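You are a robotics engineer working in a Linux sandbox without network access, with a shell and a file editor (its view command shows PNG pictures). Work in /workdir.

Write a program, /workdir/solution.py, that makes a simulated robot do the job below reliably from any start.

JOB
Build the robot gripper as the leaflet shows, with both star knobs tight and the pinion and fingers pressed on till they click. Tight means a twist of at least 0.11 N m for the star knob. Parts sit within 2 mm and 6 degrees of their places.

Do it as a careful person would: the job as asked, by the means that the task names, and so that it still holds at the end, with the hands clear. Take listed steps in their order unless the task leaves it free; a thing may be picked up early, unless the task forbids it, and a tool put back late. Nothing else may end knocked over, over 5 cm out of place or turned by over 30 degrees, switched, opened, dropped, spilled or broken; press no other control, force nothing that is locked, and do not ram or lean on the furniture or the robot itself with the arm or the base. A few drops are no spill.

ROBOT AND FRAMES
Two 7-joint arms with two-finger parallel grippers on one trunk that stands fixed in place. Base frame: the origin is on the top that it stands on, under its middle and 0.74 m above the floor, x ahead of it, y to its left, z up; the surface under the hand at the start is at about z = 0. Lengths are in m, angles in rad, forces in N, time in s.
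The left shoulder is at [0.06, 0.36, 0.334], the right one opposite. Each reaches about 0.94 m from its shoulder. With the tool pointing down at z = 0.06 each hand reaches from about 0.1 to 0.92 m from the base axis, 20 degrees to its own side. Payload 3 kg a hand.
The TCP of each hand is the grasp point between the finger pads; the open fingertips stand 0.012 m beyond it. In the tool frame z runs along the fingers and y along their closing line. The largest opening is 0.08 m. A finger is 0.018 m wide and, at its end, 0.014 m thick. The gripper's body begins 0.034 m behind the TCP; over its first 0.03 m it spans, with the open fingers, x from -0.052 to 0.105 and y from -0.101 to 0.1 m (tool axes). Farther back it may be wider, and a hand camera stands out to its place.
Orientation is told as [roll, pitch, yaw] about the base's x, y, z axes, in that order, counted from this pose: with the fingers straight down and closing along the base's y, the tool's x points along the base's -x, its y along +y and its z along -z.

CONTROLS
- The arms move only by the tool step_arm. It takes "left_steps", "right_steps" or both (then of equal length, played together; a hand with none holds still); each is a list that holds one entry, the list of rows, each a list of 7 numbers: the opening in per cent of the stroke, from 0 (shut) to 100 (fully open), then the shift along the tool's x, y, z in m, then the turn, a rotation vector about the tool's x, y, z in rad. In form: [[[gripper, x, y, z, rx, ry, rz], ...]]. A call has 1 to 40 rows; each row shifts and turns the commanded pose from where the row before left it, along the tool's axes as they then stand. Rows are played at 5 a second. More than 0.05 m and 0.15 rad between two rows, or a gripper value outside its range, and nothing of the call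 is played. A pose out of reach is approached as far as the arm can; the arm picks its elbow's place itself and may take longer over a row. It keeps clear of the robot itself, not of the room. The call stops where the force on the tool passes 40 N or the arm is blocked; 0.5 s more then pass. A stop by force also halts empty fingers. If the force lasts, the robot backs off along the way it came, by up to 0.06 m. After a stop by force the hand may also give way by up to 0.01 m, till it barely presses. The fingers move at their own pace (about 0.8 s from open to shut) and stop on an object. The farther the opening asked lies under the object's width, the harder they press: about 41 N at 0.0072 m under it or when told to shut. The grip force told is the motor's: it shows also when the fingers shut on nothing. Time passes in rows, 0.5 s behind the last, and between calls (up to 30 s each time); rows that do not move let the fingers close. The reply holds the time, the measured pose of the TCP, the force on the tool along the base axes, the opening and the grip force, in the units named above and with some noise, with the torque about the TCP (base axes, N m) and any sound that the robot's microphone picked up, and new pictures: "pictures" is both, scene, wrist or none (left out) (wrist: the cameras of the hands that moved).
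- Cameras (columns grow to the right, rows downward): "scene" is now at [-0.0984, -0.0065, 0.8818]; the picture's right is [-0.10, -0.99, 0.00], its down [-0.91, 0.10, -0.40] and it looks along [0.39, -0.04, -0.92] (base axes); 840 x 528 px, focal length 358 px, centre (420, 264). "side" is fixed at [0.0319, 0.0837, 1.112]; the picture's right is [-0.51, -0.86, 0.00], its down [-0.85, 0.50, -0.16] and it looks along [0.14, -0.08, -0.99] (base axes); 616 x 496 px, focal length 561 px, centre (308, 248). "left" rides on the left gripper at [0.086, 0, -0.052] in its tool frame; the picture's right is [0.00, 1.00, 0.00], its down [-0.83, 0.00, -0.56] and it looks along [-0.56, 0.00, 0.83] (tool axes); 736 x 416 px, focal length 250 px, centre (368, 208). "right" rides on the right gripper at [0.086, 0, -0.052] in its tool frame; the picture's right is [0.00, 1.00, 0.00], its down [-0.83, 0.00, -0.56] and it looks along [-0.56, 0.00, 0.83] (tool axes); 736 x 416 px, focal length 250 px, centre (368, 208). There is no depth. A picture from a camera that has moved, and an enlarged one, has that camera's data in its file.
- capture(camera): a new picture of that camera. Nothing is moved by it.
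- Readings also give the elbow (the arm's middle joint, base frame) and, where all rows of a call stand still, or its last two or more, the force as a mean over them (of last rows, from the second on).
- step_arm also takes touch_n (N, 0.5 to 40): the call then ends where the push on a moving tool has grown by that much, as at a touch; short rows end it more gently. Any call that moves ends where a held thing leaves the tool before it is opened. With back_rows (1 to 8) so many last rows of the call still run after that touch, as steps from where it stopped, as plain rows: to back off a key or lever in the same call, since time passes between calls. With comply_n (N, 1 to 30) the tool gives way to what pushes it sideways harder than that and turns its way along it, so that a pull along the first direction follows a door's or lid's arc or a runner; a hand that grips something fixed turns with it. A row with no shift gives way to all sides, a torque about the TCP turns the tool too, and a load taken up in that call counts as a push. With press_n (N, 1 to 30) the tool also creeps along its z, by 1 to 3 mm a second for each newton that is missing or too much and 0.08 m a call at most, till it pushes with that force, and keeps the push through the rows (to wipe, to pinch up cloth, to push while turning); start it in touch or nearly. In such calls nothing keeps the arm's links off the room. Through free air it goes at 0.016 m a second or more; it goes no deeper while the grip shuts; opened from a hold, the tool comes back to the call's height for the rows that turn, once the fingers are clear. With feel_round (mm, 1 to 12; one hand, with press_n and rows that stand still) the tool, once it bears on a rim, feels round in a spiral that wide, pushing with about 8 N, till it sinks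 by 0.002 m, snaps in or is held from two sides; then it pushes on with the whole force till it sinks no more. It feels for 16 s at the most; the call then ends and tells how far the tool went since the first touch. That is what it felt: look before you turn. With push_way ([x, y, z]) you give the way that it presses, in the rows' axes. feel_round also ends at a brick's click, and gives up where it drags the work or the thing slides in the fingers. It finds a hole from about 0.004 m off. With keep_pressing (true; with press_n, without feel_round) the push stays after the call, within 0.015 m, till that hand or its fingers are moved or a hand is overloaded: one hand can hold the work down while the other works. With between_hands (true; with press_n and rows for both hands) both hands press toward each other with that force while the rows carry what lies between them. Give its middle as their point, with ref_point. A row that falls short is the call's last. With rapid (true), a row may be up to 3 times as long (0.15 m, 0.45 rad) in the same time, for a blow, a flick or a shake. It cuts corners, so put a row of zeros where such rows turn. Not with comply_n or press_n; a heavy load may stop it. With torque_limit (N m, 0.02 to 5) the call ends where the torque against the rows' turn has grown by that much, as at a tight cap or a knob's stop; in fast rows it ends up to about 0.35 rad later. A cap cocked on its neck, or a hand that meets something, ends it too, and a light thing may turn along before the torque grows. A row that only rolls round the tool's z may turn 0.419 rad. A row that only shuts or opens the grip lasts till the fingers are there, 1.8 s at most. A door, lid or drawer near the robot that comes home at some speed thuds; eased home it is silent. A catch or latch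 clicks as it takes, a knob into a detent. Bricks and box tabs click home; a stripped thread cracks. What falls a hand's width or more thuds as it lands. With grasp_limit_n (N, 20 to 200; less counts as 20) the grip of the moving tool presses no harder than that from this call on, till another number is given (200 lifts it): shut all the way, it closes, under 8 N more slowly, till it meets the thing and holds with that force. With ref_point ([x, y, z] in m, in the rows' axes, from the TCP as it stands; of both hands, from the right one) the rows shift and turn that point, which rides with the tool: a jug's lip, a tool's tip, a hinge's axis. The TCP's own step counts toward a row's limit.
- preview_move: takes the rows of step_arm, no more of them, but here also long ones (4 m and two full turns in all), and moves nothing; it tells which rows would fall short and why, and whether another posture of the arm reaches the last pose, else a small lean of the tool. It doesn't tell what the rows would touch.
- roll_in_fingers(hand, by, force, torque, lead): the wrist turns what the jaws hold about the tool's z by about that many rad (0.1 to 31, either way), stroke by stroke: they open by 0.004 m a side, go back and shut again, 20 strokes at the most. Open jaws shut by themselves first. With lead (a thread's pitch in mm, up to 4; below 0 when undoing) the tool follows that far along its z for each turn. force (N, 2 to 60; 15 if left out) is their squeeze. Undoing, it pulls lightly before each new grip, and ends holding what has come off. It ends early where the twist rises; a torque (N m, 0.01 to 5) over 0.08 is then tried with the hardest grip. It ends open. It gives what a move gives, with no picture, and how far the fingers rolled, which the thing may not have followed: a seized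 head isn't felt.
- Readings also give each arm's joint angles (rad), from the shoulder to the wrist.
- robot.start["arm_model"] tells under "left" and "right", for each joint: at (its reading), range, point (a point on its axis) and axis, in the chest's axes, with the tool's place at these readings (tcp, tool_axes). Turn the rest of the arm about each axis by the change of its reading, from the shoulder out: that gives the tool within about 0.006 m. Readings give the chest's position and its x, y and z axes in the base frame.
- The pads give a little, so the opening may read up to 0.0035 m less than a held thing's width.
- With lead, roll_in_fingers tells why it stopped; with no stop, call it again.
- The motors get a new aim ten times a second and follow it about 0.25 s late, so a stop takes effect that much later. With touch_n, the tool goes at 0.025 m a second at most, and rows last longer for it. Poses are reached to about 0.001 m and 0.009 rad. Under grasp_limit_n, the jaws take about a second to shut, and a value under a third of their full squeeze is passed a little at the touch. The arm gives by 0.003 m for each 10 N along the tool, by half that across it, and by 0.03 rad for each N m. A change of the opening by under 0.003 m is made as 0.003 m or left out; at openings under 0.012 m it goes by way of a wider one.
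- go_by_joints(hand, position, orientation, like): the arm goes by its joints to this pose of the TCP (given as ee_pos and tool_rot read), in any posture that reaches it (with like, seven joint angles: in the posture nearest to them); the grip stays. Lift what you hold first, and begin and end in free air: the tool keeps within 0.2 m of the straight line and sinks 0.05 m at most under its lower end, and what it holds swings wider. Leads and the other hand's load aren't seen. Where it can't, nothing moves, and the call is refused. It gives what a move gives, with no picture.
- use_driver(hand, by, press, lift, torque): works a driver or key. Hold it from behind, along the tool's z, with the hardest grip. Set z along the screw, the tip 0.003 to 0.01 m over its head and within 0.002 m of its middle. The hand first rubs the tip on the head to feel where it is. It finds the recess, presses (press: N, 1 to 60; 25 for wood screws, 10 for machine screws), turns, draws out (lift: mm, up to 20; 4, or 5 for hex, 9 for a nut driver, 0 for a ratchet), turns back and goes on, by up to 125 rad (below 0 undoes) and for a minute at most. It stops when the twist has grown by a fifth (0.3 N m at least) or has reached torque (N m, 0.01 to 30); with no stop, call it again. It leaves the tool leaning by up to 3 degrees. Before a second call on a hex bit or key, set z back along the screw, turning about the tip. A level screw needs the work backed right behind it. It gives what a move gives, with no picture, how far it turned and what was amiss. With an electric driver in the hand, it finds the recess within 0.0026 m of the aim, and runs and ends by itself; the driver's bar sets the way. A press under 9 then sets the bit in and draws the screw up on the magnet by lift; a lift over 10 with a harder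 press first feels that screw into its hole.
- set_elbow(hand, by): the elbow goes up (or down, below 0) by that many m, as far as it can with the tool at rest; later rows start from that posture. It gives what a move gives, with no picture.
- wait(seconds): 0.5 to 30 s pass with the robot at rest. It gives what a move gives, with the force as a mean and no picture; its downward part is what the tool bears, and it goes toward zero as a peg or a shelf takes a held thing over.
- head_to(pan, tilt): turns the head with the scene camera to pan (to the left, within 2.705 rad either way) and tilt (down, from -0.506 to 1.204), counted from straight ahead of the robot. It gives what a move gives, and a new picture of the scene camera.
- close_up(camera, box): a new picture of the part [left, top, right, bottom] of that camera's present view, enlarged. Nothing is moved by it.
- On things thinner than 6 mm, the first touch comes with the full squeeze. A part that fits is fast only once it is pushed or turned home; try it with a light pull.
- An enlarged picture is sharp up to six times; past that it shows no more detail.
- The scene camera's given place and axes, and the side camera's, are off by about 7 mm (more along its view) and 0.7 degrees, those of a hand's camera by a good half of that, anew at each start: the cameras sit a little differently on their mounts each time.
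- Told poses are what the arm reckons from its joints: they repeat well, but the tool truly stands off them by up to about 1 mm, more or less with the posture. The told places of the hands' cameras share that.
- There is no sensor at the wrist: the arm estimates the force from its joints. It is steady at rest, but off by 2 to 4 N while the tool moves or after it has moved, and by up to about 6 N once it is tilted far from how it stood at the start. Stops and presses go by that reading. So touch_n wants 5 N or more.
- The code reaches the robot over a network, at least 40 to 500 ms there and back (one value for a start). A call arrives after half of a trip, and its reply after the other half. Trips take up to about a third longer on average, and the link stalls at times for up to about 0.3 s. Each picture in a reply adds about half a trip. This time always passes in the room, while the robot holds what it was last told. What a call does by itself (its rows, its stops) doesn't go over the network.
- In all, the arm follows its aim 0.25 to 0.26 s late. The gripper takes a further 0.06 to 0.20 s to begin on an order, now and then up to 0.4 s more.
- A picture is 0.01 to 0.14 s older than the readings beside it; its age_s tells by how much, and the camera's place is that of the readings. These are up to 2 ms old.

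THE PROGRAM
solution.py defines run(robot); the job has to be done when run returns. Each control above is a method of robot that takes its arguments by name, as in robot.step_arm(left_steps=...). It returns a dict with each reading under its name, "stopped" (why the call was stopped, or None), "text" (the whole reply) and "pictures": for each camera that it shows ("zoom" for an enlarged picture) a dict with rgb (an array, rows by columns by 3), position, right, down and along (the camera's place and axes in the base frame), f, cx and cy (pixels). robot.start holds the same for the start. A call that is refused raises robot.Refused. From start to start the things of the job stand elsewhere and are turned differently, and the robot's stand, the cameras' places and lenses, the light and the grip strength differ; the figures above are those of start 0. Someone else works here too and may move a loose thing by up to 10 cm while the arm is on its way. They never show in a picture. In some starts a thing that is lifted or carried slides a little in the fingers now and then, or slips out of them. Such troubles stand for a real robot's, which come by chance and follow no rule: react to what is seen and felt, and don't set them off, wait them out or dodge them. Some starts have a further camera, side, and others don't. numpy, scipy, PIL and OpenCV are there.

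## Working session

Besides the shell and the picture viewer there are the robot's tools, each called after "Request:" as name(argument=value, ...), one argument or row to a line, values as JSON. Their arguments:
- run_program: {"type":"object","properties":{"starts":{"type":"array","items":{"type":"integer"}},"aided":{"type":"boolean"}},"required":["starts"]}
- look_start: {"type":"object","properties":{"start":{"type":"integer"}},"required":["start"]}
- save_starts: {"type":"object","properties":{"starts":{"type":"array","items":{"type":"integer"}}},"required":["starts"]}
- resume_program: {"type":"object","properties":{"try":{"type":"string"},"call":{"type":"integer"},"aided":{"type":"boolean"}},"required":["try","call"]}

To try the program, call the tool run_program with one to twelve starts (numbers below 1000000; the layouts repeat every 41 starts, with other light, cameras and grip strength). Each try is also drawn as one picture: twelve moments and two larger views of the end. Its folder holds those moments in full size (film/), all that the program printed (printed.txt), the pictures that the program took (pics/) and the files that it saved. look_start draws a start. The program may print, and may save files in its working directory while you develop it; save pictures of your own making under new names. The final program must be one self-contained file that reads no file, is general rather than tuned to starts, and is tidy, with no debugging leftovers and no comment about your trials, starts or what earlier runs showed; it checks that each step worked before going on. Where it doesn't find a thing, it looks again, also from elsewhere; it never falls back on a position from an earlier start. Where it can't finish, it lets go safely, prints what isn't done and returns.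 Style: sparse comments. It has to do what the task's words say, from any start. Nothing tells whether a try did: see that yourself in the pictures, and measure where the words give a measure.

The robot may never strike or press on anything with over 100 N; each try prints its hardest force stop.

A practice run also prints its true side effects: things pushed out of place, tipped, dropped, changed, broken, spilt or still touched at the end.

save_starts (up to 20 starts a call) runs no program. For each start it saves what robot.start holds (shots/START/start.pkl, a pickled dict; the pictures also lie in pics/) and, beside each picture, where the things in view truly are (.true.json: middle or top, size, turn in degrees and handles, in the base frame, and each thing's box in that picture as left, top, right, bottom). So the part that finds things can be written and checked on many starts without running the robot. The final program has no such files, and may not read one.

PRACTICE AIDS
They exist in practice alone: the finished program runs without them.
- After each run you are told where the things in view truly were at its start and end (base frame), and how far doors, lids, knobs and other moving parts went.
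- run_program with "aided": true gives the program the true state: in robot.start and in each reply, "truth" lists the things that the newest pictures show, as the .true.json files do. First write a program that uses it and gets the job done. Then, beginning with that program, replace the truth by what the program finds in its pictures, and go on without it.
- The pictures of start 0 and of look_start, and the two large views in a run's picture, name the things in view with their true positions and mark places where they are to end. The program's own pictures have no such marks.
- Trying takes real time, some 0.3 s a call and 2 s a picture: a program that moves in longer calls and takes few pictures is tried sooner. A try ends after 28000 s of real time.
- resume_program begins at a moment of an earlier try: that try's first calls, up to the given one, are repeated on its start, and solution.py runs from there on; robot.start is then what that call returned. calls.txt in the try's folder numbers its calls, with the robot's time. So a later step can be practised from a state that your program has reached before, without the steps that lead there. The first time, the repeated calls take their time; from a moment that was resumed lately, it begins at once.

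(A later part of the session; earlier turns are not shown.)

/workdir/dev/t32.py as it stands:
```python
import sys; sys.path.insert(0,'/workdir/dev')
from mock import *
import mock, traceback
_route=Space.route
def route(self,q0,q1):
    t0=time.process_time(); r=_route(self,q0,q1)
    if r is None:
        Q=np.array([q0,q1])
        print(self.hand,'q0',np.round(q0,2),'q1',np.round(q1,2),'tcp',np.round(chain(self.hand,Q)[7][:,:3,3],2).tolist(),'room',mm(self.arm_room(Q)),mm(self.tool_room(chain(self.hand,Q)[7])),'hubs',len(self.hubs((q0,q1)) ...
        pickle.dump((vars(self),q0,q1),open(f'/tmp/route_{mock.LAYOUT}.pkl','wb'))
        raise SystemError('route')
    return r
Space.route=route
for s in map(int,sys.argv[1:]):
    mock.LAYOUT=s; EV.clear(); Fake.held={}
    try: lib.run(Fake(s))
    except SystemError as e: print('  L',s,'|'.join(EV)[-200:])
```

Request:
run_program(
  starts=[42,44,45,49,51,52,53,54],
  aided=true,
)

```text
start 42: the program ran to its end; ended at 1386 s after 558 calls; force stops 0; side effects: none; picture: runs/030_start42/film.png
truly, at the start (base frame, m): gripper body middle [0.419, -0.108, 0.03], turned 174.0 degrees; servo middle [0.215, -0.392, 0.021], turned 54.0 degrees; slotted cover middle [0.425, -0.335, 0.015], turned -90.0 degrees; toothed rack middle [0.218, -0.047, 0.018], turned 18.0 degrees; spacer middle [0.49, -0.4, 0.009], turned -178.0 degrees; finger tip middle [0.156, -0.161, 0.014], turned -108.0 degrees; toothed rack middle [0.259, -0.154, 0.018], turned 78.0 degrees; spacer middle [0.31, -0.164, 0.009], turned -165.0 degrees; finger tip middle [0.436, -0.474, 0.014], turned -71.0 degrees; pinion middle [0.312, -0.261, 0.004], turned 80.0 degrees; star knob middle [0.257, -0.277, 0.007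], turned -56.0 degrees; gripper finger middle [0.173, -0.246, 0.007], turned 34.0 degrees; star knob middle [0.469, -0.217, 0.007], turned 154.0 degrees; gripper finger middle [0.315, -0.421, 0.007], turned 24.0 degrees; carton of orange filament middle [0.46, -0.626, 0.105], turned -85.0 degrees; leaflet middle [0.624, -0.15, 0.133], turned -90.0 degrees
truly, at the end (base frame, m): gripper body middle [0.336, -0.001, 0.03], turned 88.0 degrees; servo middle [0.336, -0.011, 0.025], turned 88.0 degrees; slotted cover middle [0.336, -0.001, 0.05], turned -92.0 degrees; toothed rack middle [0.319, 0.001, 0.048], turned -91.0 degrees; spacer middle [0.334, -0.065, 0.039], turned -82.0 degrees; finger tip middle [0.335, 0.029, 0.1], turned -92.0 degrees; toothed rack middle [0.353, -0.002, 0.048], turned 88.0 degrees; spacer middle [0.337, 0.063, 0.039], turned -34.0 degrees; finger tip middle [0.336, -0.03, 0.1], turned -91.0 degrees; pinion middle [0.336, -0.001, 0.044], turned 108.0 degrees; star knob middle [0.334, -0.065, 0.059], turned -134.0 degrees; gripper finger middle [0.345, 0.029, 0.082], turned 88.0 degrees; star knob middle [0.338, 0.063, 0.059], turned 85.0 degrees; gripper finger middle [0.327, -0.029, 0.082], turned -91.0 degrees; carton of orange filament middle [0.46, -0.626, 0.105], turned -85.0 degrees; carton of grey filament middle [0.46, -0.62, 0.035], turned -92.0 degrees
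[27] site [ 0.419 -0.107  0.031] 3.05 None
[41] site [0.34  0.    0.031] 1.57 0.7890154876836873
The gripper is built.

start 44: the program ran to its end; ended at 1515 s after 605 calls; force stops 0; side effects: none; picture: runs/030_start44/film.png
truly, at the start (base frame, m): gripper body middle [0.308, 0.126, 0.03], turned -63.0 degrees; servo middle [0.162, 0.24, 0.021], turned -105.0 degrees; slotted cover middle [0.325, -0.185, 0.015], turned -90.0 degrees; toothed rack middle [0.127, -0.047, 0.018], turned 14.0 degrees; spacer middle [0.121, 0.089, 0.009], turned 89.0 degrees; finger tip middle [0.147, -0.096, 0.014], turned -129.0 degrees; toothed rack middle [0.218, 0.163, 0.018], turned 95.0 degrees; spacer middle [0.222, 0.073, 0.009], turned -134.0 degrees; finger tip middle [0.386, -0.249, 0.014], turned 136.0 degrees; pinion middle [0.057, 0.185, 0.004], turned -104.0 degrees; star knob middle [0.127, 0.018, 0.007], turned 169.0 degrees; gripper finger middle [0.202, -0.165, 0.007], turned 44.0 degrees; star knob middle [0.288, -0.001, 0.007], turned -129.0 degrees; gripper finger middle [0.267, -0.212, 0.007], turned 93.0 degrees; leaflet middle [0.532, -0.083, 0.133], turned -91.0 degrees; leaflet middle [0.509, 0.76, 0.133], turned -90.0 degrees
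truly, at the end (base frame, m): gripper body middle [0.319, 0.142, 0.03], turned -92.0 degrees; servo middle [0.32, 0.152, 0.025], turned -92.0 degrees; slotted cover middle [0.319, 0.142, 0.05], turned -92.0 degrees; toothed rack middle [0.302, 0.142, 0.048], turned -92.0 degrees; spacer middle [0.322, 0.206, 0.039], turned 62.0 degrees; finger tip middle [0.32, 0.112, 0.1], turned -92.0 degrees; toothed rack middle [0.337, 0.141, 0.048], turned 88.0 degrees; spacer middle [0.317, 0.079, 0.039], turned -159.0 degrees; finger tip middle [0.318, 0.172, 0.1], turned -92.0 degrees; pinion middle [0.319, 0.142, 0.044], turned -160.0 degrees; star knob middle [0.322, 0.206, 0.059], turned -56.0 degrees; gripper finger middle [0.31, 0.112, 0.082], turned -92.0 degrees; star knob middle [0.317, 0.078, 0.059], turned 146.0 degrees; gripper finger middle [0.328, 0.172, 0.082], turned 88.0 degrees; carton of orange filament middle [0.36, -0.476, 0.105], turned -85.0 degrees; carton of grey filament middle [0.36, -0.47, 0.035], turned -92.0 degrees
[27] site [0.308 0.126 0.031] -1.1 None
[53] site [0.32  0.14  0.031] -1.57 2.6403964365286132
[156] TROUBLE Trouble('the spacer slid in the jaws') 
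[194] TROUBLE Trouble('the spacer slid in the jaws') 
The gripper is built.

start 45: the program ran to its end; ended at 1791 s after 783 calls; force stops 0; side effects: none; picture: runs/030_start45/film.png
truly, at the start (base frame, m): gripper body middle [0.158, 0.004, 0.03], turned -135.0 degrees; servo middle [0.327, 0.133, 0.021], turned -117.0 degrees; slotted cover middle [0.427, -0.284, 0.015], turned -90.0 degrees; toothed rack middle [0.382, -0.081, 0.018], turned 129.0 degrees; spacer middle [0.24, 0.192, 0.009], turned -9.0 degrees; finger tip middle [0.262, -0.197, 0.014], turned -57.0 degrees; toothed rack middle [0.501, 0.12, 0.018], turned 83.0 degrees; spacer middle [0.31, -0.128, 0.009], turned 39.0 degrees; finger tip middle [0.42, -0.141, 0.014], turned -121.0 degrees; pinion middle [0.488, 0.021, 0.004], turned 30.0 degrees; star knob middle [0.353, -0.404, 0.007], turned 110.0 degrees; gripper finger middle [0.339, -0.249, 0.007], turned 72.0 degrees; star knob middle [0.335, -0.165, 0.007], turned -18.0 degrees; gripper finger middle [0.494, -0.335, 0.007], turned -91.0 degrees; leaflet middle [0.624, -0.1, 0.133], turned -90.0 degrees; carton of orange filament middle [0.46, -0.576, 0.105], turned -85.0 degrees
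truly, at the end (base frame, m): gripper body middle [0.303, 0.0, 0.03], turned -152.0 degrees; servo middle [0.312, 0.004, 0.025], turned -151.0 degrees; slotted cover middle [0.304, 0.0, 0.05], turned -152.0 degrees; toothed rack middle [0.29, 0.013, 0.048], turned -151.0 degrees; spacer middle [0.247, -0.031, 0.039], turned -2.0 degrees; finger tip middle [0.262, -0.197, 0.014], turned -57.0 degrees; toothed rack middle [0.312, -0.015, 0.048], turned 29.0 degrees; spacer middle [0.36, 0.03, 0.039], turned 42.0 degrees; finger tip middle [0.42, -0.141, 0.014], turned -121.0 degrees; pinion middle [0.303, 0.0, 0.044], turned 51.0 degrees; star knob middle [0.36, 0.03, 0.059], turned -67.0 degrees; gripper finger middle [0.452, 0.224, 0.028], turned -120.0 degrees; star knob middle [0.247, -0.03, 0.059], turned -148.0 degrees; gripper finger middle [0.494, -0.335, 0.007], turned -91.0 degrees; carton of orange filament middle [0.46, -0.576, 0.105], turned -85.0 degrees; gearbox cover middle [0.4, 0.525, 0.012], turned -85.0 degrees
[17] search body None
[58] TROUBLE Lost("the body isn't where it was") 
[58] search body None
[119] site [0.158 0.005 0.03 ] -2.36 None
[132] site [0.3   0.    0.031] -2.62 1.8724439074368926
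[544] TROUBLE Trouble("the finger doesn't go in") 
[577] TROUBLE Trouble("the finger doesn't go in") 
[610] TROUBLE Trouble("the finger doesn't go in") 
[643] TROUBLE Trouble("the finger doesn't go in") 
[676] TROUBLE Trouble("the finger doesn't go in") 
[709] TROUBLE Trouble("the finger doesn't go in") 
[742] TROUBLE Trouble("the finger doesn't go in") 
[775] TROUBLE Trouble("the finger doesn't go in") 
Stopped, since the finger doesn't go in. Not done: fitting a finger, fitting a finger, fitting a tip, fitting a tip.

start 49: the program ran to its end; ended at 1471 s after 601 calls; force stops 0; side effects: none; picture: runs/030_start49/film.png
truly, at the start (base frame, m): gripper body middle [0.286, 0.038, 0.03], turned 11.0 degrees; servo middle [0.25, 0.202, 0.021], turned -177.0 degrees; slotted cover middle [0.425, -0.235, 0.015], turned -90.0 degrees; toothed rack middle [0.196, 0.267, 0.018], turned -72.0 degrees; spacer middle [0.442, -0.115, 0.009], turned 8.0 degrees; finger tip middle [0.405, -0.127, 0.014], turned 179.0 degrees; toothed rack middle [0.372, 0.118, 0.018], turned 177.0 degrees; spacer middle [0.268, -0.106, 0.009], turned -128.0 degrees; finger tip middle [0.223, -0.22, 0.014], turned 75.0 degrees; pinion middle [0.33, -0.071, 0.004], turned 24.0 degrees; star knob middle [0.173, 0.151, 0.007], turned -71.0 degrees; gripper finger middle [0.348, -0.22, 0.007], turned -82.0 degrees; star knob middle [0.23, -0.101, 0.007], turned 47.0 degrees; gripper finger middle [0.112, -0.2, 0.007], turned -114.0 degrees; leaflet middle [0.623, -0.012, 0.133], turned -90.0 degrees; thumb nut middle [0.3, 0.46, 0.007], turned -90.0 degrees
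truly, at the end (base frame, m): gripper body middle [0.318, 0.032, 0.03], turned -30.0 degrees; servo middle [0.309, 0.037, 0.025], turned -31.0 degrees; slotted cover middle [0.318, 0.033, 0.05], turned -29.0 degrees; toothed rack middle [0.327, 0.047, 0.048], turned 150.0 degrees; spacer middle [0.373, 0.001, 0.039], turned 9.0 degrees; finger tip middle [0.344, 0.019, 0.1], turned 150.0 degrees; toothed rack middle [0.309, 0.018, 0.048], turned -30.0 degrees; spacer middle [0.262, 0.064, 0.039], turned -135.0 degrees; finger tip middle [0.291, 0.046, 0.1], turned 150.0 degrees; pinion middle [0.318, 0.032, 0.044], turned 14.0 degrees; star knob middle [0.262, 0.064, 0.059], turned 66.0 degrees; gripper finger middle [0.339, 0.011, 0.082], turned -30.0 degrees; star knob middle [0.373, 0.001, 0.059], turned -165.0 degrees; gripper finger middle [0.296, 0.054, 0.082], turned 150.0 degrees; carton of orange filament middle [0.46, -0.526, 0.105], turned -85.0 degrees; thumb nut middle [0.3, 0.52, 0.007], turned -90.0 degrees
[27] site [0.286 0.038 0.031] 0.18 None
[40] site [0.32  0.04  0.031] -0.52 2.7362411954335593
[129] TROUBLE Trouble('the rack slid in the jaws') 
[132] TROUBLE Lost('the rack slipped out of the left hand') 
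[133] search rack [0.404 0.186 0.   ]
[238] TROUBLE Trouble('the left arm finds no free way') 
[467] TROUBLE Trouble("the finger doesn't go home") 
[489] TROUBLE Trouble("the finger doesn't go home") 
The gripper is built.

start 51: the program ran to its end; ended at 1378 s after 562 calls; force stops 2, the hardest at 51 N; side effects: none; picture: runs/030_start51/film.png
truly, at the start (base frame, m): gripper body middle [0.36, -0.068, 0.03], turned 119.0 degrees; servo middle [0.346, 0.135, 0.021], turned 7.0 degrees; slotted cover middle [0.425, -0.235, 0.015], turned -90.0 degrees; toothed rack middle [0.429, 0.115, 0.018], turned -57.0 degrees; spacer middle [0.134, 0.103, 0.009], turned -146.0 degrees; finger tip middle [0.297, -0.371, 0.014], turned -175.0 degrees; toothed rack middle [0.197, -0.022, 0.018], turned -53.0 degrees; spacer middle [0.331, 0.038, 0.009], turned 31.0 degrees; finger tip middle [0.37, -0.191, 0.014], turned -19.0 degrees; pinion middle [0.257, 0.118, 0.004], turned -56.0 degrees; star knob middle [0.257, -0.39, 0.007], turned -103.0 degrees; gripper finger middle [0.108, -0.038, 0.007], turned -137.0 degrees; star knob middle [0.327, -0.238, 0.007], turned 176.0 degrees; gripper finger middle [0.09, -0.121, 0.007], turned 18.0 degrees; leaflet middle [0.611, 0.029, 0.133], turned -96.0 degrees; carton of orange filament middle [0.46, -0.526, 0.105], turned -85.0 degrees
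truly, at the end (base frame, m): gripper body middle [0.358, -0.069, 0.03], turned 119.0 degrees; servo middle [0.364, -0.078, 0.025], turned 119.0 degrees; slotted cover middle [0.358, -0.07, 0.05], turned -60.0 degrees; toothed rack middle [0.374, -0.061, 0.048], turned 119.0 degrees; spacer middle [0.389, -0.125, 0.039], turned 63.0 degrees; finger tip middle [0.375, -0.095, 0.1], turned 119.0 degrees; toothed rack middle [0.344, -0.078, 0.048], turned -61.0 degrees; spacer middle [0.326, -0.013, 0.039], turned 15.0 degrees; finger tip middle [0.344, -0.044, 0.1], turned -61.0 degrees; pinion middle [0.359, -0.069, 0.044], turned -61.0 degrees; star knob middle [0.39, -0.125, 0.059], turned -18.0 degrees; gripper finger middle [0.366, -0.1, 0.082], turned -60.0 degrees; star knob middle [0.327, -0.014, 0.059], turned -24.0 degrees; gripper finger middle [0.352, -0.039, 0.082], turned 120.0 degrees; carton of orange filament middle [0.46, -0.526, 0.105], turned -85.0 degrees; gearbox cover middle [0.4, 0.575, 0.012], turned -85.0 degrees
[26] site [ 0.36  -0.068  0.031] 2.08 1.7385131621119747
The gripper is built.

start 52: the program ran to its end; ended at 976 s after 412 calls; force stops 1, the hardest at 40 N; side effects: none; picture: runs/030_start52/film.png
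truly, at the start (base frame, m): gripper body middle [0.248, 0.244, 0.03], turned -86.0 degrees; servo middle [0.477, 0.135, 0.021], turned 91.0 degrees; slotted cover middle [0.425, -0.135, 0.015], turned -90.0 degrees; toothed rack middle [0.196, -0.005, 0.018], turned 9.0 degrees; spacer middle [0.211, 0.346, 0.009], turned -121.0 degrees; finger tip middle [0.429, -0.031, 0.014], turned -132.0 degrees; toothed rack middle [0.296, 0.08, 0.018], turned 60.0 degrees; spacer middle [0.285, -0.051, 0.009], turned -12.0 degrees; finger tip middle [0.344, -0.104, 0.014], turned -165.0 degrees; pinion middle [0.342, 0.282, 0.004], turned 127.0 degrees; star knob middle [0.452, 0.017, 0.007], turned 62.0 degrees; gripper finger middle [0.183, -0.154, 0.007], turned -176.0 degrees; star knob middle [0.279, -0.131, 0.007], turned -24.0 degrees; gripper finger middle [0.257, -0.259, 0.007], turned 131.0 degrees; leaflet middle [0.624, 0.004, 0.133], turned -90.0 degrees; thumb nut middle [0.3, 0.56, 0.007], turned -90.0 degrees
truly, at the end (base frame, m): gripper body middle [0.358, 0.063, 0.03], turned -120.0 degrees; servo middle [0.363, 0.071, 0.025], turned -120.0 degrees; slotted cover middle [0.358, 0.063, 0.05], turned -120.0 degrees; toothed rack middle [0.343, 0.071, 0.048], turned -120.0 degrees; spacer middle [0.39, 0.118, 0.039], turned -177.0 degrees; finger tip middle [0.429, -0.031, 0.014], turned -132.0 degrees; toothed rack middle [0.373, 0.054, 0.048], turned 60.0 degrees; spacer middle [0.326, 0.008, 0.039], turned -33.0 degrees; finger tip middle [0.344, -0.104, 0.014], turned -165.0 degrees; pinion middle [0.358, 0.063, 0.044], turned 150.0 degrees; star knob middle [0.391, 0.118, 0.064], turned 92.0 degrees; gripper finger middle [0.183, -0.154,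 0.007], turned -176.0 degrees; star knob middle [0.326, 0.007, 0.059], turned -155.0 degrees; gripper finger middle [0.257, -0.259, 0.007], turned 131.0 degrees; carton of orange filament middle [0.46, -0.426, 0.105], turned -85.0 degrees; thumb nut middle [0.3, 0.56, 0.007], turned -90.0 degrees
[35] site [0.247 0.245 0.031] -1.51 None
[63] site [0.36  0.06  0.031] -2.09 1.2402176854340117
[122] TROUBLE Trouble("the pinion doesn't go in") 
[352] TROUBLE Trouble("the jaws didn't get hold of the knob") 
[358] TROUBLE Lost("the knob isn't where it was") 
[358] search knob [0.452 0.017 0.   ]
[387] TROUBLE Trouble('the left arm finds no free way') 
[390] TROUBLE Trouble('the left arm finds no free way') 
[393] TROUBLE Trouble('the left arm finds no free way') 
[396] TROUBLE Trouble('the left arm finds no free way') 
[399] TROUBLE Trouble('the left arm finds no free way') 
[402] TROUBLE Trouble('the left arm finds no free way') 
[405] TROUBLE Trouble('the left arm finds no free way') 
[408] TROUBLE Trouble('the left arm finds no free way') 
Stopped, since the left arm finds no free way. Not done: tightening a knob, fitting a finger, fitting a finger, fitting a tip, fitting a tip.

start 53: the program ran to its end; ended at 1442 s after 585 calls; force stops 0; side effects: none; picture: runs/030_start53/film.png
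truly, at the start (base frame, m): gripper body middle [0.246, -0.062, 0.03], turned -164.0 degrees; servo middle [0.167, 0.202, 0.021], turned 81.0 degrees; slotted cover middle [0.425, -0.185, 0.015], turned -90.0 degrees; toothed rack middle [0.177, 0.021, 0.018], turned 166.0 degrees; spacer middle [0.399, 0.028, 0.009], turned 169.0 degrees; finger tip middle [0.296, 0.041, 0.014], turned -13.0 degrees; toothed rack middle [0.27, 0.319, 0.018], turned -134.0 degrees; spacer middle [0.395, 0.229, 0.009], turned 110.0 degrees; finger tip middle [0.306, -0.382, 0.014], turned 87.0 degrees; pinion middle [0.395, 0.156, 0.004], turned -180.0 degrees; star knob middle [0.258, 0.109, 0.007], turned -74.0 degrees; gripper finger middle [0.252, -0.319, 0.007], turned -133.0 degrees; star knob middle [0.485, 0.029, 0.007], turned -39.0 degrees; gripper finger middle [0.279, -0.176, 0.007], turned -140.0 degrees; leaflet middle [0.631, 0.009, 0.133], turned -91.0 degrees; gearbox cover middle [0.4, 0.625, 0.012], turned -85.0 degrees
truly, at the end (base frame, m): gripper body middle [0.4, 0.08, 0.03], turned -90.0 degrees; servo middle [0.4, 0.091, 0.025], turned -90.0 degrees; slotted cover middle [0.4, 0.081, 0.05], turned -90.0 degrees; toothed rack middle [0.383, 0.081, 0.048], turned -90.0 degrees; spacer middle [0.4, 0.016, 0.039], turned -123.0 degrees; finger tip middle [0.401, 0.051, 0.1], turned 90.0 degrees; toothed rack middle [0.418, 0.081, 0.048], turned 90.0 degrees; spacer middle [0.399, 0.144, 0.039], turned 157.0 degrees; finger tip middle [0.306, -0.382, 0.014], turned 87.0 degrees; pinion middle [0.401, 0.081, 0.044], turned -135.0 degrees; star knob middle [0.4, 0.016, 0.059], turned -146.0 degrees; gripper finger middle [0.41, 0.111, 0.082], turned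 90.0 degrees; star knob middle [0.4, 0.144, 0.059], turned 139.0 degrees; gripper finger middle [0.392, 0.051, 0.082], turned -90.0 degrees; carton of orange filament middle [0.46, -0.476, 0.105], turned -85.0 degrees; thumb nut middle [0.3, 0.57, 0.007], turned -90.0 degrees
[26] site [ 0.246 -0.062  0.031] -2.85 3.6000641355489624
[38] search servo None
[179] TROUBLE Trouble('the spacer slid in the jaws') 
[197] TROUBLE Trouble('the spacer slid in the jaws') 
[356] TROUBLE Trouble('the right arm finds no free way') 
[370] TROUBLE Trouble("the hands didn't get to the knob together") 
[573] TROUBLE Trouble('no hand gets to the tip') 
[575] TROUBLE Trouble('no hand gets to the tip') 
[576] TROUBLE Trouble('no hand gets to the tip') 
[577] TROUBLE Trouble('no hand gets to the tip') 
[578] TROUBLE Trouble('no hand gets to the tip') 
[579] TROUBLE Trouble('no hand gets to the tip') 
[580] TROUBLE Trouble('no hand gets to the tip') 
[581] TROUBLE Trouble('no hand gets to the tip') 
Stopped, since no hand gets to the tip. Not done: fitting a tip.

start 54: the program ran to its end; ended at 1584 s after 599 calls; force stops 1, the hardest at 40 N; side effects: none; picture: runs/030_start54/film.png
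truly, at the start (base frame, m): gripper body middle [0.12, 0.172, 0.03], turned -2.0 degrees; servo middle [0.398, -0.039, 0.021], turned -6.0 degrees; slotted cover middle [0.375, -0.185, 0.015], turned -90.0 degrees; toothed rack middle [0.189, 0.276, 0.018], turned -177.0 degrees; spacer middle [0.286, -0.118, 0.009], turned -77.0 degrees; finger tip middle [0.432, 0.043, 0.014], turned 20.0 degrees; toothed rack middle [0.283, 0.076, 0.018], turned -127.0 degrees; spacer middle [0.263, 0.294, 0.009], turned 84.0 degrees; finger tip middle [0.48, -0.258, 0.014], turned -86.0 degrees; pinion middle [0.238, -0.06, 0.004], turned 9.0 degrees; star knob middle [0.087, -0.041, 0.007], turned 36.0 degrees; gripper finger middle [0.15, 0.072, 0.007], turned 31.0 degrees; star knob middle [0.225, 0.016, 0.007], turned 72.0 degrees; gripper finger middle [0.216, 0.08, 0.007], turned 92.0 degrees; leaflet middle [0.582, 0.0, 0.133], turned -90.0 degrees; gearbox cover middle [0.35, 0.625, 0.012], turned -85.0 degrees
truly, at the end (base frame, m): gripper body middle [0.361, 0.097, 0.03], turned 89.0 degrees; servo middle [0.361, 0.087, 0.025], turned 89.0 degrees; slotted cover middle [0.361, 0.097, 0.05], turned -91.0 degrees; toothed rack middle [0.344, 0.097, 0.048], turned -91.0 degrees; spacer middle [0.362, 0.161, 0.039], turned -33.0 degrees; finger tip middle [0.362, 0.067, 0.1], turned 90.0 degrees; toothed rack middle [0.378, 0.097, 0.048], turned 89.0 degrees; spacer middle [0.36, 0.033, 0.039], turned -4.0 degrees; finger tip middle [0.36, 0.128, 0.1], turned 89.0 degrees; pinion middle [0.361, 0.097, 0.044], turned 0.0 degrees; star knob middle [0.361, 0.033, 0.059], turned -57.0 degrees; gripper finger middle [0.352, 0.067, 0.082], turned -91.0 degrees;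 star knob middle [0.362, 0.161, 0.059], turned -96.0 degrees; gripper finger middle [0.37, 0.127, 0.082], turned 89.0 degrees; carton of orange filament middle [0.41, -0.476, 0.105], turned -85.0 degrees; carton of grey filament middle [0.41, -0.47, 0.035], turned -92.0 degrees
[36] site [0.12  0.171 0.031] -0.04 None
[66] site [0.36  0.1   0.031] 1.57 0.8196909994312773
[215] TROUBLE Trouble('the cover slid in the jaws') 
[335] search knob None
The gripper is built.
```

```bash
cd /workdir; for s in 42 44 45 49 51 52 53 54; do echo "== $s"; grep -c "twist 15" runs/030_start$s/log.txt; grep "roll_in.*\(rose\|force': 60\)\|twist 60\|member knob" runs/030_start$s/log.txt | sed "s/{'hand': //; s/'by': 1.5707963267948966, //; s/, 'lead': 0.8}//; s/the twist at the wrist //" | cut -c1-200; done
```

```text
== 42
51
[242 t395]   member knob 0.6 [  -0.4   -0.6    3.7    0.     0.  1100.7]
[307 t700]       > roll_in_fingers 'left', 'force': 15, 'torque': 0.14 fingers rolled: 0.035 | strokes: 2 | stopped: rose to the torque asked for
[309 t714]       > roll_in_fingers 'left', 'force': 60, 'torque': 0.17 fingers rolled: 0.314 | strokes: 2 | stopped: rose to the torque asked for
[309 t714]   twist 60 0.17 [ -0.3   0.1   0.2   0.3   4.1 365.4] [-0.41  0.21 -0.35 -2.68  0.26  2.87 -0.87] [(0.03, 88.0), (0.059, 85.0)]
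[313 t719]   member knob 0.62 [ -0.7  -0.8  -1.7   0.    0.  459.8]
[334 t755]   member knob 0.62 [    0.1     0.6     4.3    -0.     -0.  -2789.8]
[401 t1087]       > roll_in_fingers 'right', 'force': 15, 'torque': 0.14 fingers rolled: 1.1 | strokes: 3 | stopped: rose to the torque asked for
[403 t1103]       > roll_in_fingers 'right', 'force': 60, 'torque': 0.17 fingers rolled: 0.297 | strokes: 2 | stopped: rose to the torque asked for
[403 t1103]   twist 60 0.17 [  0.1   0.3  -0.4   0.    0.  396.9] [ 0.19  0.23  0.54 -2.69 -0.44  2.86 -0.26] [(0.03, 88.0), (0.059, -134.0), (0.059, 85.0)]
[407 t1106]   member knob 0.62 [   0.4    0.2   -0.8    0.     0.  -221.4]
== 44
51
[277 t473]   member knob 0.57 [  -0.5   -1.     2.7    0.     0.  1128.2]
[340 t795]       > roll_in_fingers 'right', 'force': 15, 'torque': 0.14 fingers rolled: 0.471 | strokes: 2 | stopped: rose to the torque asked for
[342 t810]       > roll_in_fingers 'right', 'force': 60, 'torque': 0.17 fingers rolled: 0.035 | strokes: 2 | stopped: rose to the torque asked for
[342 t810]   twist 60 0.17 [ -0.9   0.2   0.   -2.   -0.2 151.9] [ 0.38  0.47  0.6  -2.33 -0.57  2.65 -0.22] [(0.03, -91.0), (0.059, 146.0)]
[346 t814]   member knob 0.47 [ -0.8  -1.3  -2.3   0.    0.  422.8]
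[378 t870]   member knob 0.62 [   -1.      1.3     2.5     0.      0.  -1004.1]
[446 t1198]       > roll_in_fingers 'left', 'force': 15, 'torque': 0.14 fingers rolled: 0.035 | strokes: 2 | stopped: rose to the torque asked for
[448 t1212]       > roll_in_fingers 'left', 'force': 60, 'torque': 0.17 fingers rolled: 0.035 | strokes: 2 | stopped: rose to the torque asked for
[448 t1212]   twist 60 0.17 [ 0.3  0.9  0.4  1.   4.  14.2] [ 1.02 -0.3  -1.85 -2.91 -1.11  2.82 -1.02] [(0.03, -92.0), (0.059, -56.0), (0.059, 145.0)]
[452 t1216]   member knob 0.56 [-1.5  1.7 -2.7  0.   0.  90.5]
== 45
51
[316 t502]   member knob 0.61 [  -0.1   -0.8    2.8    0.     0.  1302.9]
[379 t827]       > roll_in_fingers 'right', 'force': 15, 'torque': 0.14 fingers rolled: 0.349 | strokes: 2 | stopped: rose to the torque asked for
[381 t845]       > roll_in_fingers 'right', 'force': 60, 'torque': 0.17 fingers rolled: 0.628 | strokes: 2 | stopped: rose to the torque asked for
[381 t845]   twist 60 0.17 [ -0.2   0.7  -0.5   1.9   0.8 787.9] [ 0.66  0.15  0.34 -2.77 -0.23  2.91  1.26] [(0.03, -152.0), (0.059, -149.0)]
[385 t849]   member knob 0.53 [   0.4   -0.2   -0.     0.     0.  -470.1]
[429 t932]   member knob 0.59 [   0.6   -0.7    3.     0.     0.  2136.4]
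[493 t1272]       > roll_in_fingers 'left', 'force': 15, 'torque': 0.14 fingers rolled: 0.559 | strokes: 2 | stopped: rose to the torque asked for
[495 t1287]       > roll_in_fingers 'left', 'force': 60, 'torque': 0.17 fingers rolled: 0.035 | strokes: 2 | stopped: rose to the torque asked for
[495 t1287]   twist 60 0.17 [ -0.   -0.    0.2   2.    0.2 166.5] [-0.13  0.34 -0.61 -2.54  0.55  2.77  0.27] [(0.03, -152.0), (0.059, -67.0), (0.059, -149.0)]
[499 t1291]   member knob 0.62 [  0.2   0.   -0.    0.    0.  -76.8]
== 49
51
[232 t371]   member knob 0.52 [ -0.9   0.1   2.9   0.    0.  -58.4]
[304 t722]       > roll_in_fingers 'right', 'force': 15, 'torque': 0.14 fingers rolled: 0.279 | strokes: 2 | stopped: rose to the torque asked for
[306 t738]       > roll_in_fingers 'right', 'force': 60, 'torque': 0.17 fingers rolled: 0.401 | strokes: 2 | stopped: rose to the torque asked for
[306 t738]   twist 60 0.17 [ -0.4   0.    0.3  -1.5  -2.4 469.5] [ 0.13  0.43  0.64 -2.41 -0.61  2.69 -0.63] [(0.03, -28.0), (0.059, -165.0)]
[310 t742]   member knob 0.59 [  0.   -0.4  -0.7   0.    0.  236.7]
[336 t782]   member knob 0.62 [    0.2     0.7     3.2    -0.     -0.  -1898.2]
[401 t1096]       > roll_in_fingers 'left', 'force': 15, 'torque': 0.14 fingers rolled: 0.384 | strokes: 2 | stopped: rose to the torque asked for
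[403 t1116]       > roll_in_fingers 'left', 'force': 60, 'torque': 0.17 fingers rolled: 0.995 | strokes: 2 | stopped: rose to the torque asked for
[403 t1116]   twist 60 0.17 [  0.8  -0.2  -0.1  -0.4   3.  289.6] [-0.58  0.12 -0.34 -2.84  0.19  2.94 -1.6 ] [(0.03, -30.0), (0.059, 66.0), (0.059, -166.0)]
[407 t1119]   member knob 0.49 [ 0.8  0.3 -1.6  0.   0.  91. ]
== 51
49
[208 t318]   member knob 0.59 [   2.2    0.     1.9    0.     0.  3110.9]
[267 t616]       > roll_in_fingers 'left', 'force': 15, 'torque': 0.14 stops so far: 2, the hardest at 51 N | fingers rolled: 0.838 | strokes: 2 | stopped: rose to the torque asked for
[269 t626]       > roll_in_fingers 'left', 'force': 60, 'torque': 0.17 stops so far: 2, the hardest at 51 N | fingers rolled: 1.571 | strokes: 2
[269 t626]   twist 60 0.17 [   0.2    1.2    0.4   -3.1    3.1 1570.4] [-0.32  0.35 -0.55 -2.5   0.51  2.76  0.01] [(0.03, 119.0), (0.059, -16.0)]
[271 t627]   member knob 0.63 [  0.7  -0.8  -0.2   0.    0.  252.6]
[273 t643]       > roll_in_fingers 'left', 'force': 60, 'torque': 0.17 stops so far: 2, the hardest at 51 N | fingers rolled: 0.035 | strokes: 2 | stopped: rose to the torque asked for
[273 t643]   twist 60 0.17 [-0.5  0.6 -0.6  4.   0.2 93.4] [-0.6   0.3  -0.3  -2.52  0.26  2.8  -1.29] [(0.03, 119.0), (0.059, -25.0)]
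[277 t647]   member knob 0.54 [-0.6 -0.5 -1.4  0.   0.  96.9]
[320 t726]   member knob 0.64 [  -0.1   -0.4    3.9    0.     0.  1096.5]
[381 t1038]       > roll_in_fingers 'right', 'force': 15, 'torque': 0.14 stops so far: 2, the hardest at 51 N | fingers rolled: 1.239 | strokes: 2 | stopped: rose to the torque asked for
[383 t1054]       > roll_in_fingers 'right', 'force': 60, 'torque': 0.17 stops so far: 2, the hardest at 51 N | fingers rolled: 0.035 | strokes: 2 | stopped: rose to the torque asked for
[383 t1054]   twist 60 0.17 [ -0.3  -0.   -0.    1.7   2.2 249.4] [ 0.12  0.22  0.42 -2.69 -0.35  2.87 -0.18] [(0.03, 119.0), (0.059, -18.0), (0.059, -25.0)]
[387 t1057]   member knob 0.72 [  0.2  -0.1  -0.2   0.    0.  216.5]
== 52
25
[277 t463]   member knob 0.57 [  -0.3    0.7    3.3    0.     0.  -963.7]
[337 t782]       > roll_in_fingers 'right', 'force': 15, 'torque': 0.14 stops so far: 1, the hardest at 40 N | fingers rolled: 1.065 | strokes: 4 | stopped: rose to the torque asked for
[339 t798]       > roll_in_fingers 'right', 'force': 60, 'torque': 0.17 stops so far: 1, the hardest at 40 N | fingers rolled: 0.646 | strokes: 2 | stopped: rose to the torque asked for
[339 t798]   twist 60 0.17 [ -0.4   0.5   0.3   1.7   4.1 124.6] [ 0.36  0.33  0.51 -2.52 -0.46  2.78  0.09] [(0.03, -120.0), (0.059, -161.0)]
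[343 t802]   member knob 0.59 [  -0.5   -0.8   -2.1    0.     0.  -203.2]
[383 t861]   member knob 0.51 [   -1.      1.3     2.5     0.      0.  -1006.9]
== 53
50
[259 t403]   member knob 0.68 [   0.1   -0.4    3.9    0.     0.  1305.5]
[320 t717]       > roll_in_fingers 'left', 'force': 15, 'torque': 0.14 fingers rolled: 0.314 | strokes: 2 | stopped: rose to the torque asked for
[322 t732]       > roll_in_fingers 'left', 'force': 60, 'torque': 0.17 fingers rolled: 0.209 | strokes: 2 | stopped: rose to the torque asked for
[322 t732]   twist 60 0.17 [ -0.2   0.1   0.7  -0.3   3.  227.1] [-1.34  0.28  0.04 -2.53 -0.05  2.82 -2.59] [(0.03, -166.0), (0.059, 137.0)]
[326 t736]   member knob 0.69 [   0.3   -0.4   -0.4    0.     0.  -471.2]
[353 t779]   member knob 0.62 [   0.2   -0.5    3.8    0.     0.  2133.5]
[433 t1132]       > roll_in_fingers 'left', 'force': 15, 'torque': 0.14 fingers rolled: 0.035 | strokes: 2 | stopped: rose to the torque asked for
[435 t1147]       > roll_in_fingers 'left', 'force': 60, 'torque': 0.17 fingers rolled: 0.035 | strokes: 2 | stopped: rose to the torque asked for
[435 t1147]   twist 60 0.17 [  0.1   0.    0.   -0.3   2.  286.5] [-0.13  0.21 -0.38 -2.7   0.29  2.87 -0.23] [(0.03, -90.0), (0.059, -147.0), (0.059, 139.0)]
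[439 t1151]   member knob 0.72 [  0.2  -0.1  -0.3   0.    0.  331.2]
== 54
51
[258 t488]   member knob 0.57 [  -0.5   -0.9    2.8    0.     0.  1085.9]
[329 t835]       > roll_in_fingers 'left', 'force': 15, 'torque': 0.14 stops so far: 1, the hardest at 40 N | fingers rolled: 0.035 | strokes: 2 | stopped: rose to the torque asked for
[331 t850]       > roll_in_fingers 'left', 'force': 60, 'torque': 0.17 stops so far: 1, the hardest at 40 N | fingers rolled: 0.035 | strokes: 2 | stopped: rose to the torque asked for
[331 t850]   twist 60 0.17 [ -0.    0.9   0.1  -5.   -0.4 169.1] [-0.13  0.13 -0.39 -2.82  0.27  2.94 -0.34] [(0.03, 89.0), (0.059, -96.0)]
[335 t854]   member knob 0.71 [  0.5  -0.3   0.1   0.    0.  431.9]
[383 t944]   member knob 0.63 [  -1.1   -1.6    1.9    0.     0.  1107.2]
[442 t1260]       > roll_in_fingers 'right', 'force': 15, 'torque': 0.14 stops so far: 1, the hardest at 40 N | fingers rolled: 0.489 | strokes: 2 | stopped: rose to the torque asked for
[444 t1278]       > roll_in_fingers 'right', 'force': 60, 'torque': 0.17 stops so far: 1, the hardest at 40 N | fingers rolled: 0.332 | strokes: 2 | stopped: rose to the torque asked for
[444 t1278]   twist 60 0.17 [ -0.4   0.3   0.3   0.    0.  506.7] [ 0.33  0.42  0.53 -2.39 -0.5   2.7  -0.05] [(0.03, 89.0), (0.059, -58.0), (0.059, -96.0)]
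[448 t1282]   member knob 0.58 [ 0.9  0.6 -1.8  0.   0.  53.7]
```

```bash
cat /tmp/allmock.txt
```

```text
L0 calls 420 t 751 short 0 cpu 23 | site [ 0.396 -0.115] -2.02 1.46 | rack [0.2 0.08] 2s | knob [0.2 0. ] 2s | finger [ 0.25 -0.01] 3s | finger [ 0.21 -0.19] 3s | F [0.27 0.02] 4s | F [0.26 0.03] 4s | OK
L1 calls 422 t 772 short 0 cpu 25 | body [0.34 0. ] 6s | site [0.34 0.] 1.57 0.78 | servo [0.2 0.06] 2s | F [ 0.26 -0.19] 3s | F [ 0.32 -0.21] 3s | tip [ 0.36 -0.2 ] 2s | OK
L2 calls 72 t 127 short 0 cpu 17 | body [0.28 0. ] 12s | site [0.28 0.] -1.57 1.11 | pinion False [ 0.15 -0.27] 0s | !('no hand gets to the pinion') | STOP
L3 calls 375 t 674 short 33 cpu 98 | body [0.34 0.12] 8s | site [0.34 0.12] -1.57 1.30 | servo [0.38 0.32] 2s | knob [0.2 0. ] 3s | F [0.21 0.02] 6s | finger [ 0.22 -0.08] 3s | F [ 0.25 -0.06] 3s | !('the left arm finds no free way') | STOP
L4 calls 399 t 707 short 0 cpu 32 | body [0.26 0. ] 10s | site [0.26 0.] -1.57 1.89 | rack [0.4 0.18] 2s | F [0.41 0.16] 4s | finger [ 0.37 -0.03] 3s | F [ 0.39 -0.04] 5s | OK
L5 calls 389 t 703 short 0 cpu 39 | body [0.36 0.06] 7s | site [0.36 0.06] 1.57 0.89 | rack [0.38 0.34] 2s | F [0.2 0.17] 5s | F [ 0.19 -0.04] 5s | OK
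L6 calls 172 t 281 short 0 cpu 14 | body [ 0.3 -0.12] 5s | site [ 0.3 -0.12] 2.09 2.09 | cover False [ 0.38 -0.32] 0s | knob [0.34 0.06] 2s | !('no hand gets to the cover') | STOP
L7 calls 25 t 48 short 0 cpu 101 | !("the left hand can't get over the body") | STOP
L8 calls 388 t 698 short 0 cpu 33 | body [0.3 0.02] 10s | site [0.3 0.02] 0.52 1.85 | F [0.3 0.21] 4s | finger [ 0.29 -0.13] 2s | OK
L9 calls 356 t 632 short 0 cpu 15 | site [0.243 0.012] -1.38 2.88 | F [0.36 0.19] 4s | F [ 0.24 -0.21] 3s | OK
L10 calls 408 t 749 short 0 cpu 24 | site [ 0.36 -0.068] 2.08 1.72 | knob [0.22 0.08] 3s | finger [0.27 0.17] 3s | F [ 0.21 -0.12] 4s | F [0.29 0.22] 5s | tip [ 0.24 -0.16] 2s | OK
L11 calls 432 t 781 short 0 cpu 42 | body [0.38 0.1 ] 8s | site [0.38 0.1] -1.57 0.66 | servo [0.2 0.12] 2s | rack [0.2 0.04] 3s | spacer [0.24 0.2 ] 4s | finger [ 0.25 -0.05] 6s | F [ 0.3 -0.21] 4s | F [ 0.25 -0.08] 6s | OK
L12 calls 237 t 407 short 0 cpu 73 | site [ 0.246 -0.062] -2.86 3.73 | !('the right arm finds no free way') | STOP
L13 calls 438 t 800 short 0 cpu 37 | body [0.38 0.16] 9s | site [0.38 0.16] -1.57 0.71 | rack [0.32 0.38] 3s | knob [ 0.3 -0.06] 3s | F [ 0.23 -0.16] 5s | F [ 0.19 -0.04] 5s | tip [ 0.36 -0.04] 2s | OK
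L14 calls 427 t 775 short 0 cpu 44 | body [0.26 0. ] 15s | site [0.26 0.] -1.57 1.66 | rack [0.38 0.2 ] 2s | finger [0.35 0.17] 4s | F [ 0.2 -0.19] 5s | F [0.37 0.18] 6s | tip [ 0.28 -0.2 ] 2s | OK
L15 calls 413 t 730 short 0 cpu 50 | body [0.4 0.18] 22s | site [0.4 0.18] -1.57 1.82 | servo [0.2 0.1] 2s | rack [0.2 0.1] 2s | finger [ 0.43 -0.35] 5s | F [ 0.28 -0.09] 4s | F [ 0.2 -0.01] 4s | OK
L16 calls 388 t 701 short 0 cpu 27 | site [ 0.32 -0.05] -1.57 1.21 | knob [0.34 0.14] 8s | F [0.34 0.17] 5s | finger [0.34 0.14] 3s | F [0.35 0.16] 4s | OK
L17 calls 451 t 814 short 0 cpu 38 | body [0.32 0.02] 8s | site [0.32 0.02] 1.57 1.05 | servo [0.44 0.2 ] 2s | finger [ 0.35 -0.17] 3s | finger [ 0.23 -0.17] 4s | F [0.44 0.21] 4s | F [ 0.2 -0.15] 5s | tip [ 0.28 -0.18] 3s | OK
L18 calls 423 t 755 short 0 cpu 33 | body [0.36 0.12] 5s | site [0.36 0.12] 1.57 0.90 | servo [0.38 0.34] 1s | finger [0.22 0.06] 3s | finger [ 0.32 -0.08] 3s | F [0.19 0. ] 5s | F [0.21 0.02] 6s | OK
L19 calls 393 t 713 short 0 cpu 34 | body [0.42 0.16] 15s | site [0.42 0.16] -1.57 0.62 | rack [ 0.32 -0.18] 2s | F [ 0.25 -0.08] 6s | F [ 0.31 -0.02] 4s | OK
L20 calls 422 t 771 short 0 cpu 41 | body [0.2 0. ] 16s | site [0.2 0.] 1.57 2.91 | servo [0.24 0.22] 2s | spacer [0.32 0.16] 2s | finger [0.37 0.11] 4s | F [ 0.29 -0.2 ] 5s | F [0.37 0.14] 4s | OK
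L21 calls 28 t 54 short 0 cpu 269 | body False [ 0.24 -0.19] 31s | !('there is no way to bring the body to a better place') | body False [ 0.24 -0.19] 36s | site [ 0.241 -0.191] 1.52 None | body False [ 0.24 -0.19] 34s | !('there is no way to bring the body to a better place') | body False [ 0.24 -0.19] 35s | site [ 0.241 -0.191] 1.52 None | body False [ 0.24 -0.19] 34s | !('th
L22 calls 402 t 716 short 0 cpu 28 | body [0.38 0.14] 6s | site [0.38 0.14] -2.09 2.10 | servo [0.44 0.34] 2s | F [0.22 0.01] 6s | F [ 0.24 -0.05] 5s | OK
L23 calls 198 t 313 short 0 cpu 90 | site [ 0.313 -0.098] -0.17 3.22 | rack [0.3 0.12] 2s | !('the right arm finds no free way') | STOP
L24 calls 180 t 307 short 0 cpu 29 | body [0.42 0.2 ] 18s | site [0.42 0.2] -1.57 0.84 | cover False [ 0.43 -0.12] 0s | tip [0.34 0. ] 2s | !('no hand gets to the cover') | STOP
L25 calls 379 t 683 short 0 cpu 36 | body [0.4 0.18] 8s | site [0.4 0.18] -1.57 0.88 | F [ 0.27 -0.08] 4s | F [ 0.29 -0.12] 16s | OK
L26 calls 142 t 240 short 0 cpu 12 | missing ['spacer'] | body [0.34 0.06] 8s | site [0.34 0.06] 1.57 0.90 | ABORT search spacer
L27 calls 206 t 334 short 0 cpu 96 | body [ 0.28 -0.16] 23s | site [ 0.28 -0.16] 0.0 3.85 | !('the left arm finds no free way') | STOP
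L28 calls 227 t 380 short 2 cpu 67 | site [0.304 0.157] 1.27 1.65 | servo [0.46 0.3 ] 2s | rack [0.46 0.3 ] 1s | !('the left arm finds no free way') | STOP
L29 calls 422 t 764 short 0 cpu 26 | body [0.36 0.06] 4s | site [0.36 0.06] -1.57 0.69 | spacer [ 0.32 -0.26] 2s | F [ 0.23 -0.08] 5s | finger [ 0.35 -0.15] 2s | F [ 0.21 -0.08] 4s | OK
L30 calls 257 t 451 short 0 cpu 13 | site [ 0.335 -0.086] -1.57 1.30 | knob False [ 0.14 -0.26] 0s | tip [0.36 0.12] 2s | tip [ 0.32 -0.26] 1s | finger [0.23 0.09] 2s | knob False [ 0.14 -0.26] 0s | !('no hand gets to the knob') | STOP
L31 calls 385 t 693 short 0 cpu 22 | body [0.3 0.02] 6s | site [0.3 0.02] 1.57 1.30 | rack [0.36 0.24] 2s | F [ 0.28 -0.21] 3s | F [0.42 0.21] 4s | OK
L32 calls 417 t 755 short 6 cpu 27 | site [0.363 0.178] 0.89 0.81 | rack [0.28 0. ] 1s | rack [0.46 0.38] 1s | finger [ 0.36 -0.04] 2s | F [ 0.28 -0.17] 4s | F [ 0.39 -0.02] 4s | OK
L33 calls 255 t 440 short 0 cpu 90 | body [0.34 0.26] 12s | site [0.34 0.26] -2.09 0.92 | !('the left arm finds no free way') | STOP
L34 calls 427 t 771 short 0 cpu 32 | body [ 0.32 -0.02] 9s | site [ 0.32 -0.02] 1.57 1.09 | pinion [0.4 0.24] 2s | rack [0.34 0.2 ] 2s | finger [0.29 0.21] 3s | F [ 0.28 -0.21] 3s | F [0.24 0.19] 5s | tip [0.4 0.16] 2s | OK
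L35 calls 372 t 670 short 0 cpu 26 | body [0.22 0.04] 9s | site [0.22 0.04] -1.57 3.13 | F [0.39 0.06] 4s | F [0.39 0. ] 4s | OK
L36 calls 250 t 440 short 0 cpu 49 | site [0.275 0.218] -1.55 4.48 | rack [0.42 0.36] 2s | !('the left arm finds no free way') | STOP
L37 calls 470 t 845 short 3 cpu 36 | body [ 0.26 -0.08] 7s | site [ 0.26 -0.08] -1.05 3.10 | rack [0.34 0.3 ] 2s | cover [0.3 0.1] 2s | knob [0.34 0.08] 2s | finger [0.33 0.15] 3s | finger [ 0.37 -0.03] 2s | F [0.2 0.15] 4s | F [0.35 0.04] 4s | tip [0.28 0.12] 2s | OK
L38 calls 419 t 754 short 1 cpu 27 | body [0.3 0.12] 8s | site [0.3 0.12] 0.52 2.87 | rack [0.46 0.26] 1s | cover [0.46 0.24] 1s | F [ 0.23 -0.14] 3s | F [ 0.23 -0.16] 3s | OK
L39 calls 409 t 742 short 0 cpu 24 | site [ 0.312 -0.108] 1.47 2.33 | knob [0.46 0. ] 3s | F [0.42 0.09] 8s | F [0.36 0.11] 4s | tip [ 0.46 -0.14] 2s | OK
L40 calls 250 t 436 short 0 cpu 148 | site [ 0.192 -0.142] -0.21 4.15 | !('the right arm finds no free way') | STOP
```

```bash
cd /workdir && (timeout 560 python dev/t32.py 12 23 27 28 > /tmp/a.txt 2>&1 & timeout 560 python dev/t32.py 33 36 40 3 > /tmp/b.txt 2>&1; wait); cut -c1-420 /tmp/a.txt /tmp/b.txt | grep -v "^  L"
```

```text
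right q0 [-0.7  -0.45  0.   -2.35  0.    1.4   0.8 ] q1 [ 0.35 -1.11  2.07 -2.99  1.69  2.69  1.25] tcp [[0.29, -0.56, 0.38], [0.15, -0.09, 0.09]] room [106.7  25.8] [303.1  19.7] hubs 132 7.0s ['<module>', 'run', 'persist', 'tighten']
right q0 [-0.7  -0.45  0.   -2.35  0.    1.4   0.8 ] q1 [-0.18 -0.67  1.86 -2.99  0.39  2.99  2.25] tcp [[0.29, -0.56, 0.38], [0.22, -0.08, 0.09]] room [106.7  24.2] [231.5  24.9] hubs 127 7.7s ['<module>', 'run', 'persist', 'tighten']
left q0 [ 0.7  -0.45  0.   -2.35  0.    1.4  -0.8 ] q1 [ 0.26 -1.55 -1.82 -2.21 -1.24  2.23 -1.65] tcp [[0.29, 0.56, 0.38], [0.19, -0.16, 0.09]] room [100.5   3.3] [118.4  24. ] hubs 108 7.4s ['<module>', 'run', 'persist', 'tighten']
left q0 [ 0.7  -0.45  0.   -2.35  0.    1.4  -0.8 ] q1 [-1.85  0.68  0.58 -2.18  0.26  1.79 -0.3 ] tcp [[0.29, 0.56, 0.38], [0.27, 0.05, 0.07]] room [73.1  6.7] [118.4  32. ] hubs 80 7.7s ['<module>', 'run', 'persist', 'tighten']
left q0 [ 0.7  -0.45  0.   -2.35  0.    1.4  -0.8 ] q1 [-1.97  0.5   0.73 -2.61  0.58  2.1  -0.4 ] tcp [[0.29, 0.56, 0.38], [0.28, 0.16, 0.07]] room [35.8 39.1] [106.7  29.6] hubs 73 10.3s ['<module>', 'run', 'persist', 'tighten']
left q0 [ 0.7  -0.45  0.   -2.35  0.    1.4  -0.8 ] q1 [-2.14  0.75  0.99 -2.37 -0.17  1.9  -0.1 ] tcp [[0.29, 0.56, 0.38], [0.28, 0.11, 0.08]] room [6.1 4.8] [118.4  32.3] hubs 26 5.6s ['<module>', 'run', 'persist', 'tighten']
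right q0 [-0.7  -0.45  0.   -2.35  0.    1.4   0.8 ] q1 [ 0.07  0.21  0.38 -2.61  0.45  2.11 -2.05] tcp [[0.29, -0.56, 0.38], [0.29, -0.16, 0.09]] room [17.3 27.7] [231.1  32.8] hubs 84 17.0s ['<module>', 'run', 'persist', 'tighten']
left q0 [ 0.56  0.08 -1.12 -2.87  0.29  2.89 -0.06] q1 [-0.47 -0.21 -0.2  -2.75 -0.07  2.54 -0.35] tcp [[0.34, 0.15, 0.09], [0.37, 0.12, 0.18]] room [46.2 81.2] [ 3.8 61. ] hubs 120 8.6s ['fit', 'home', 'inspect', 'hover', 'engage']
```

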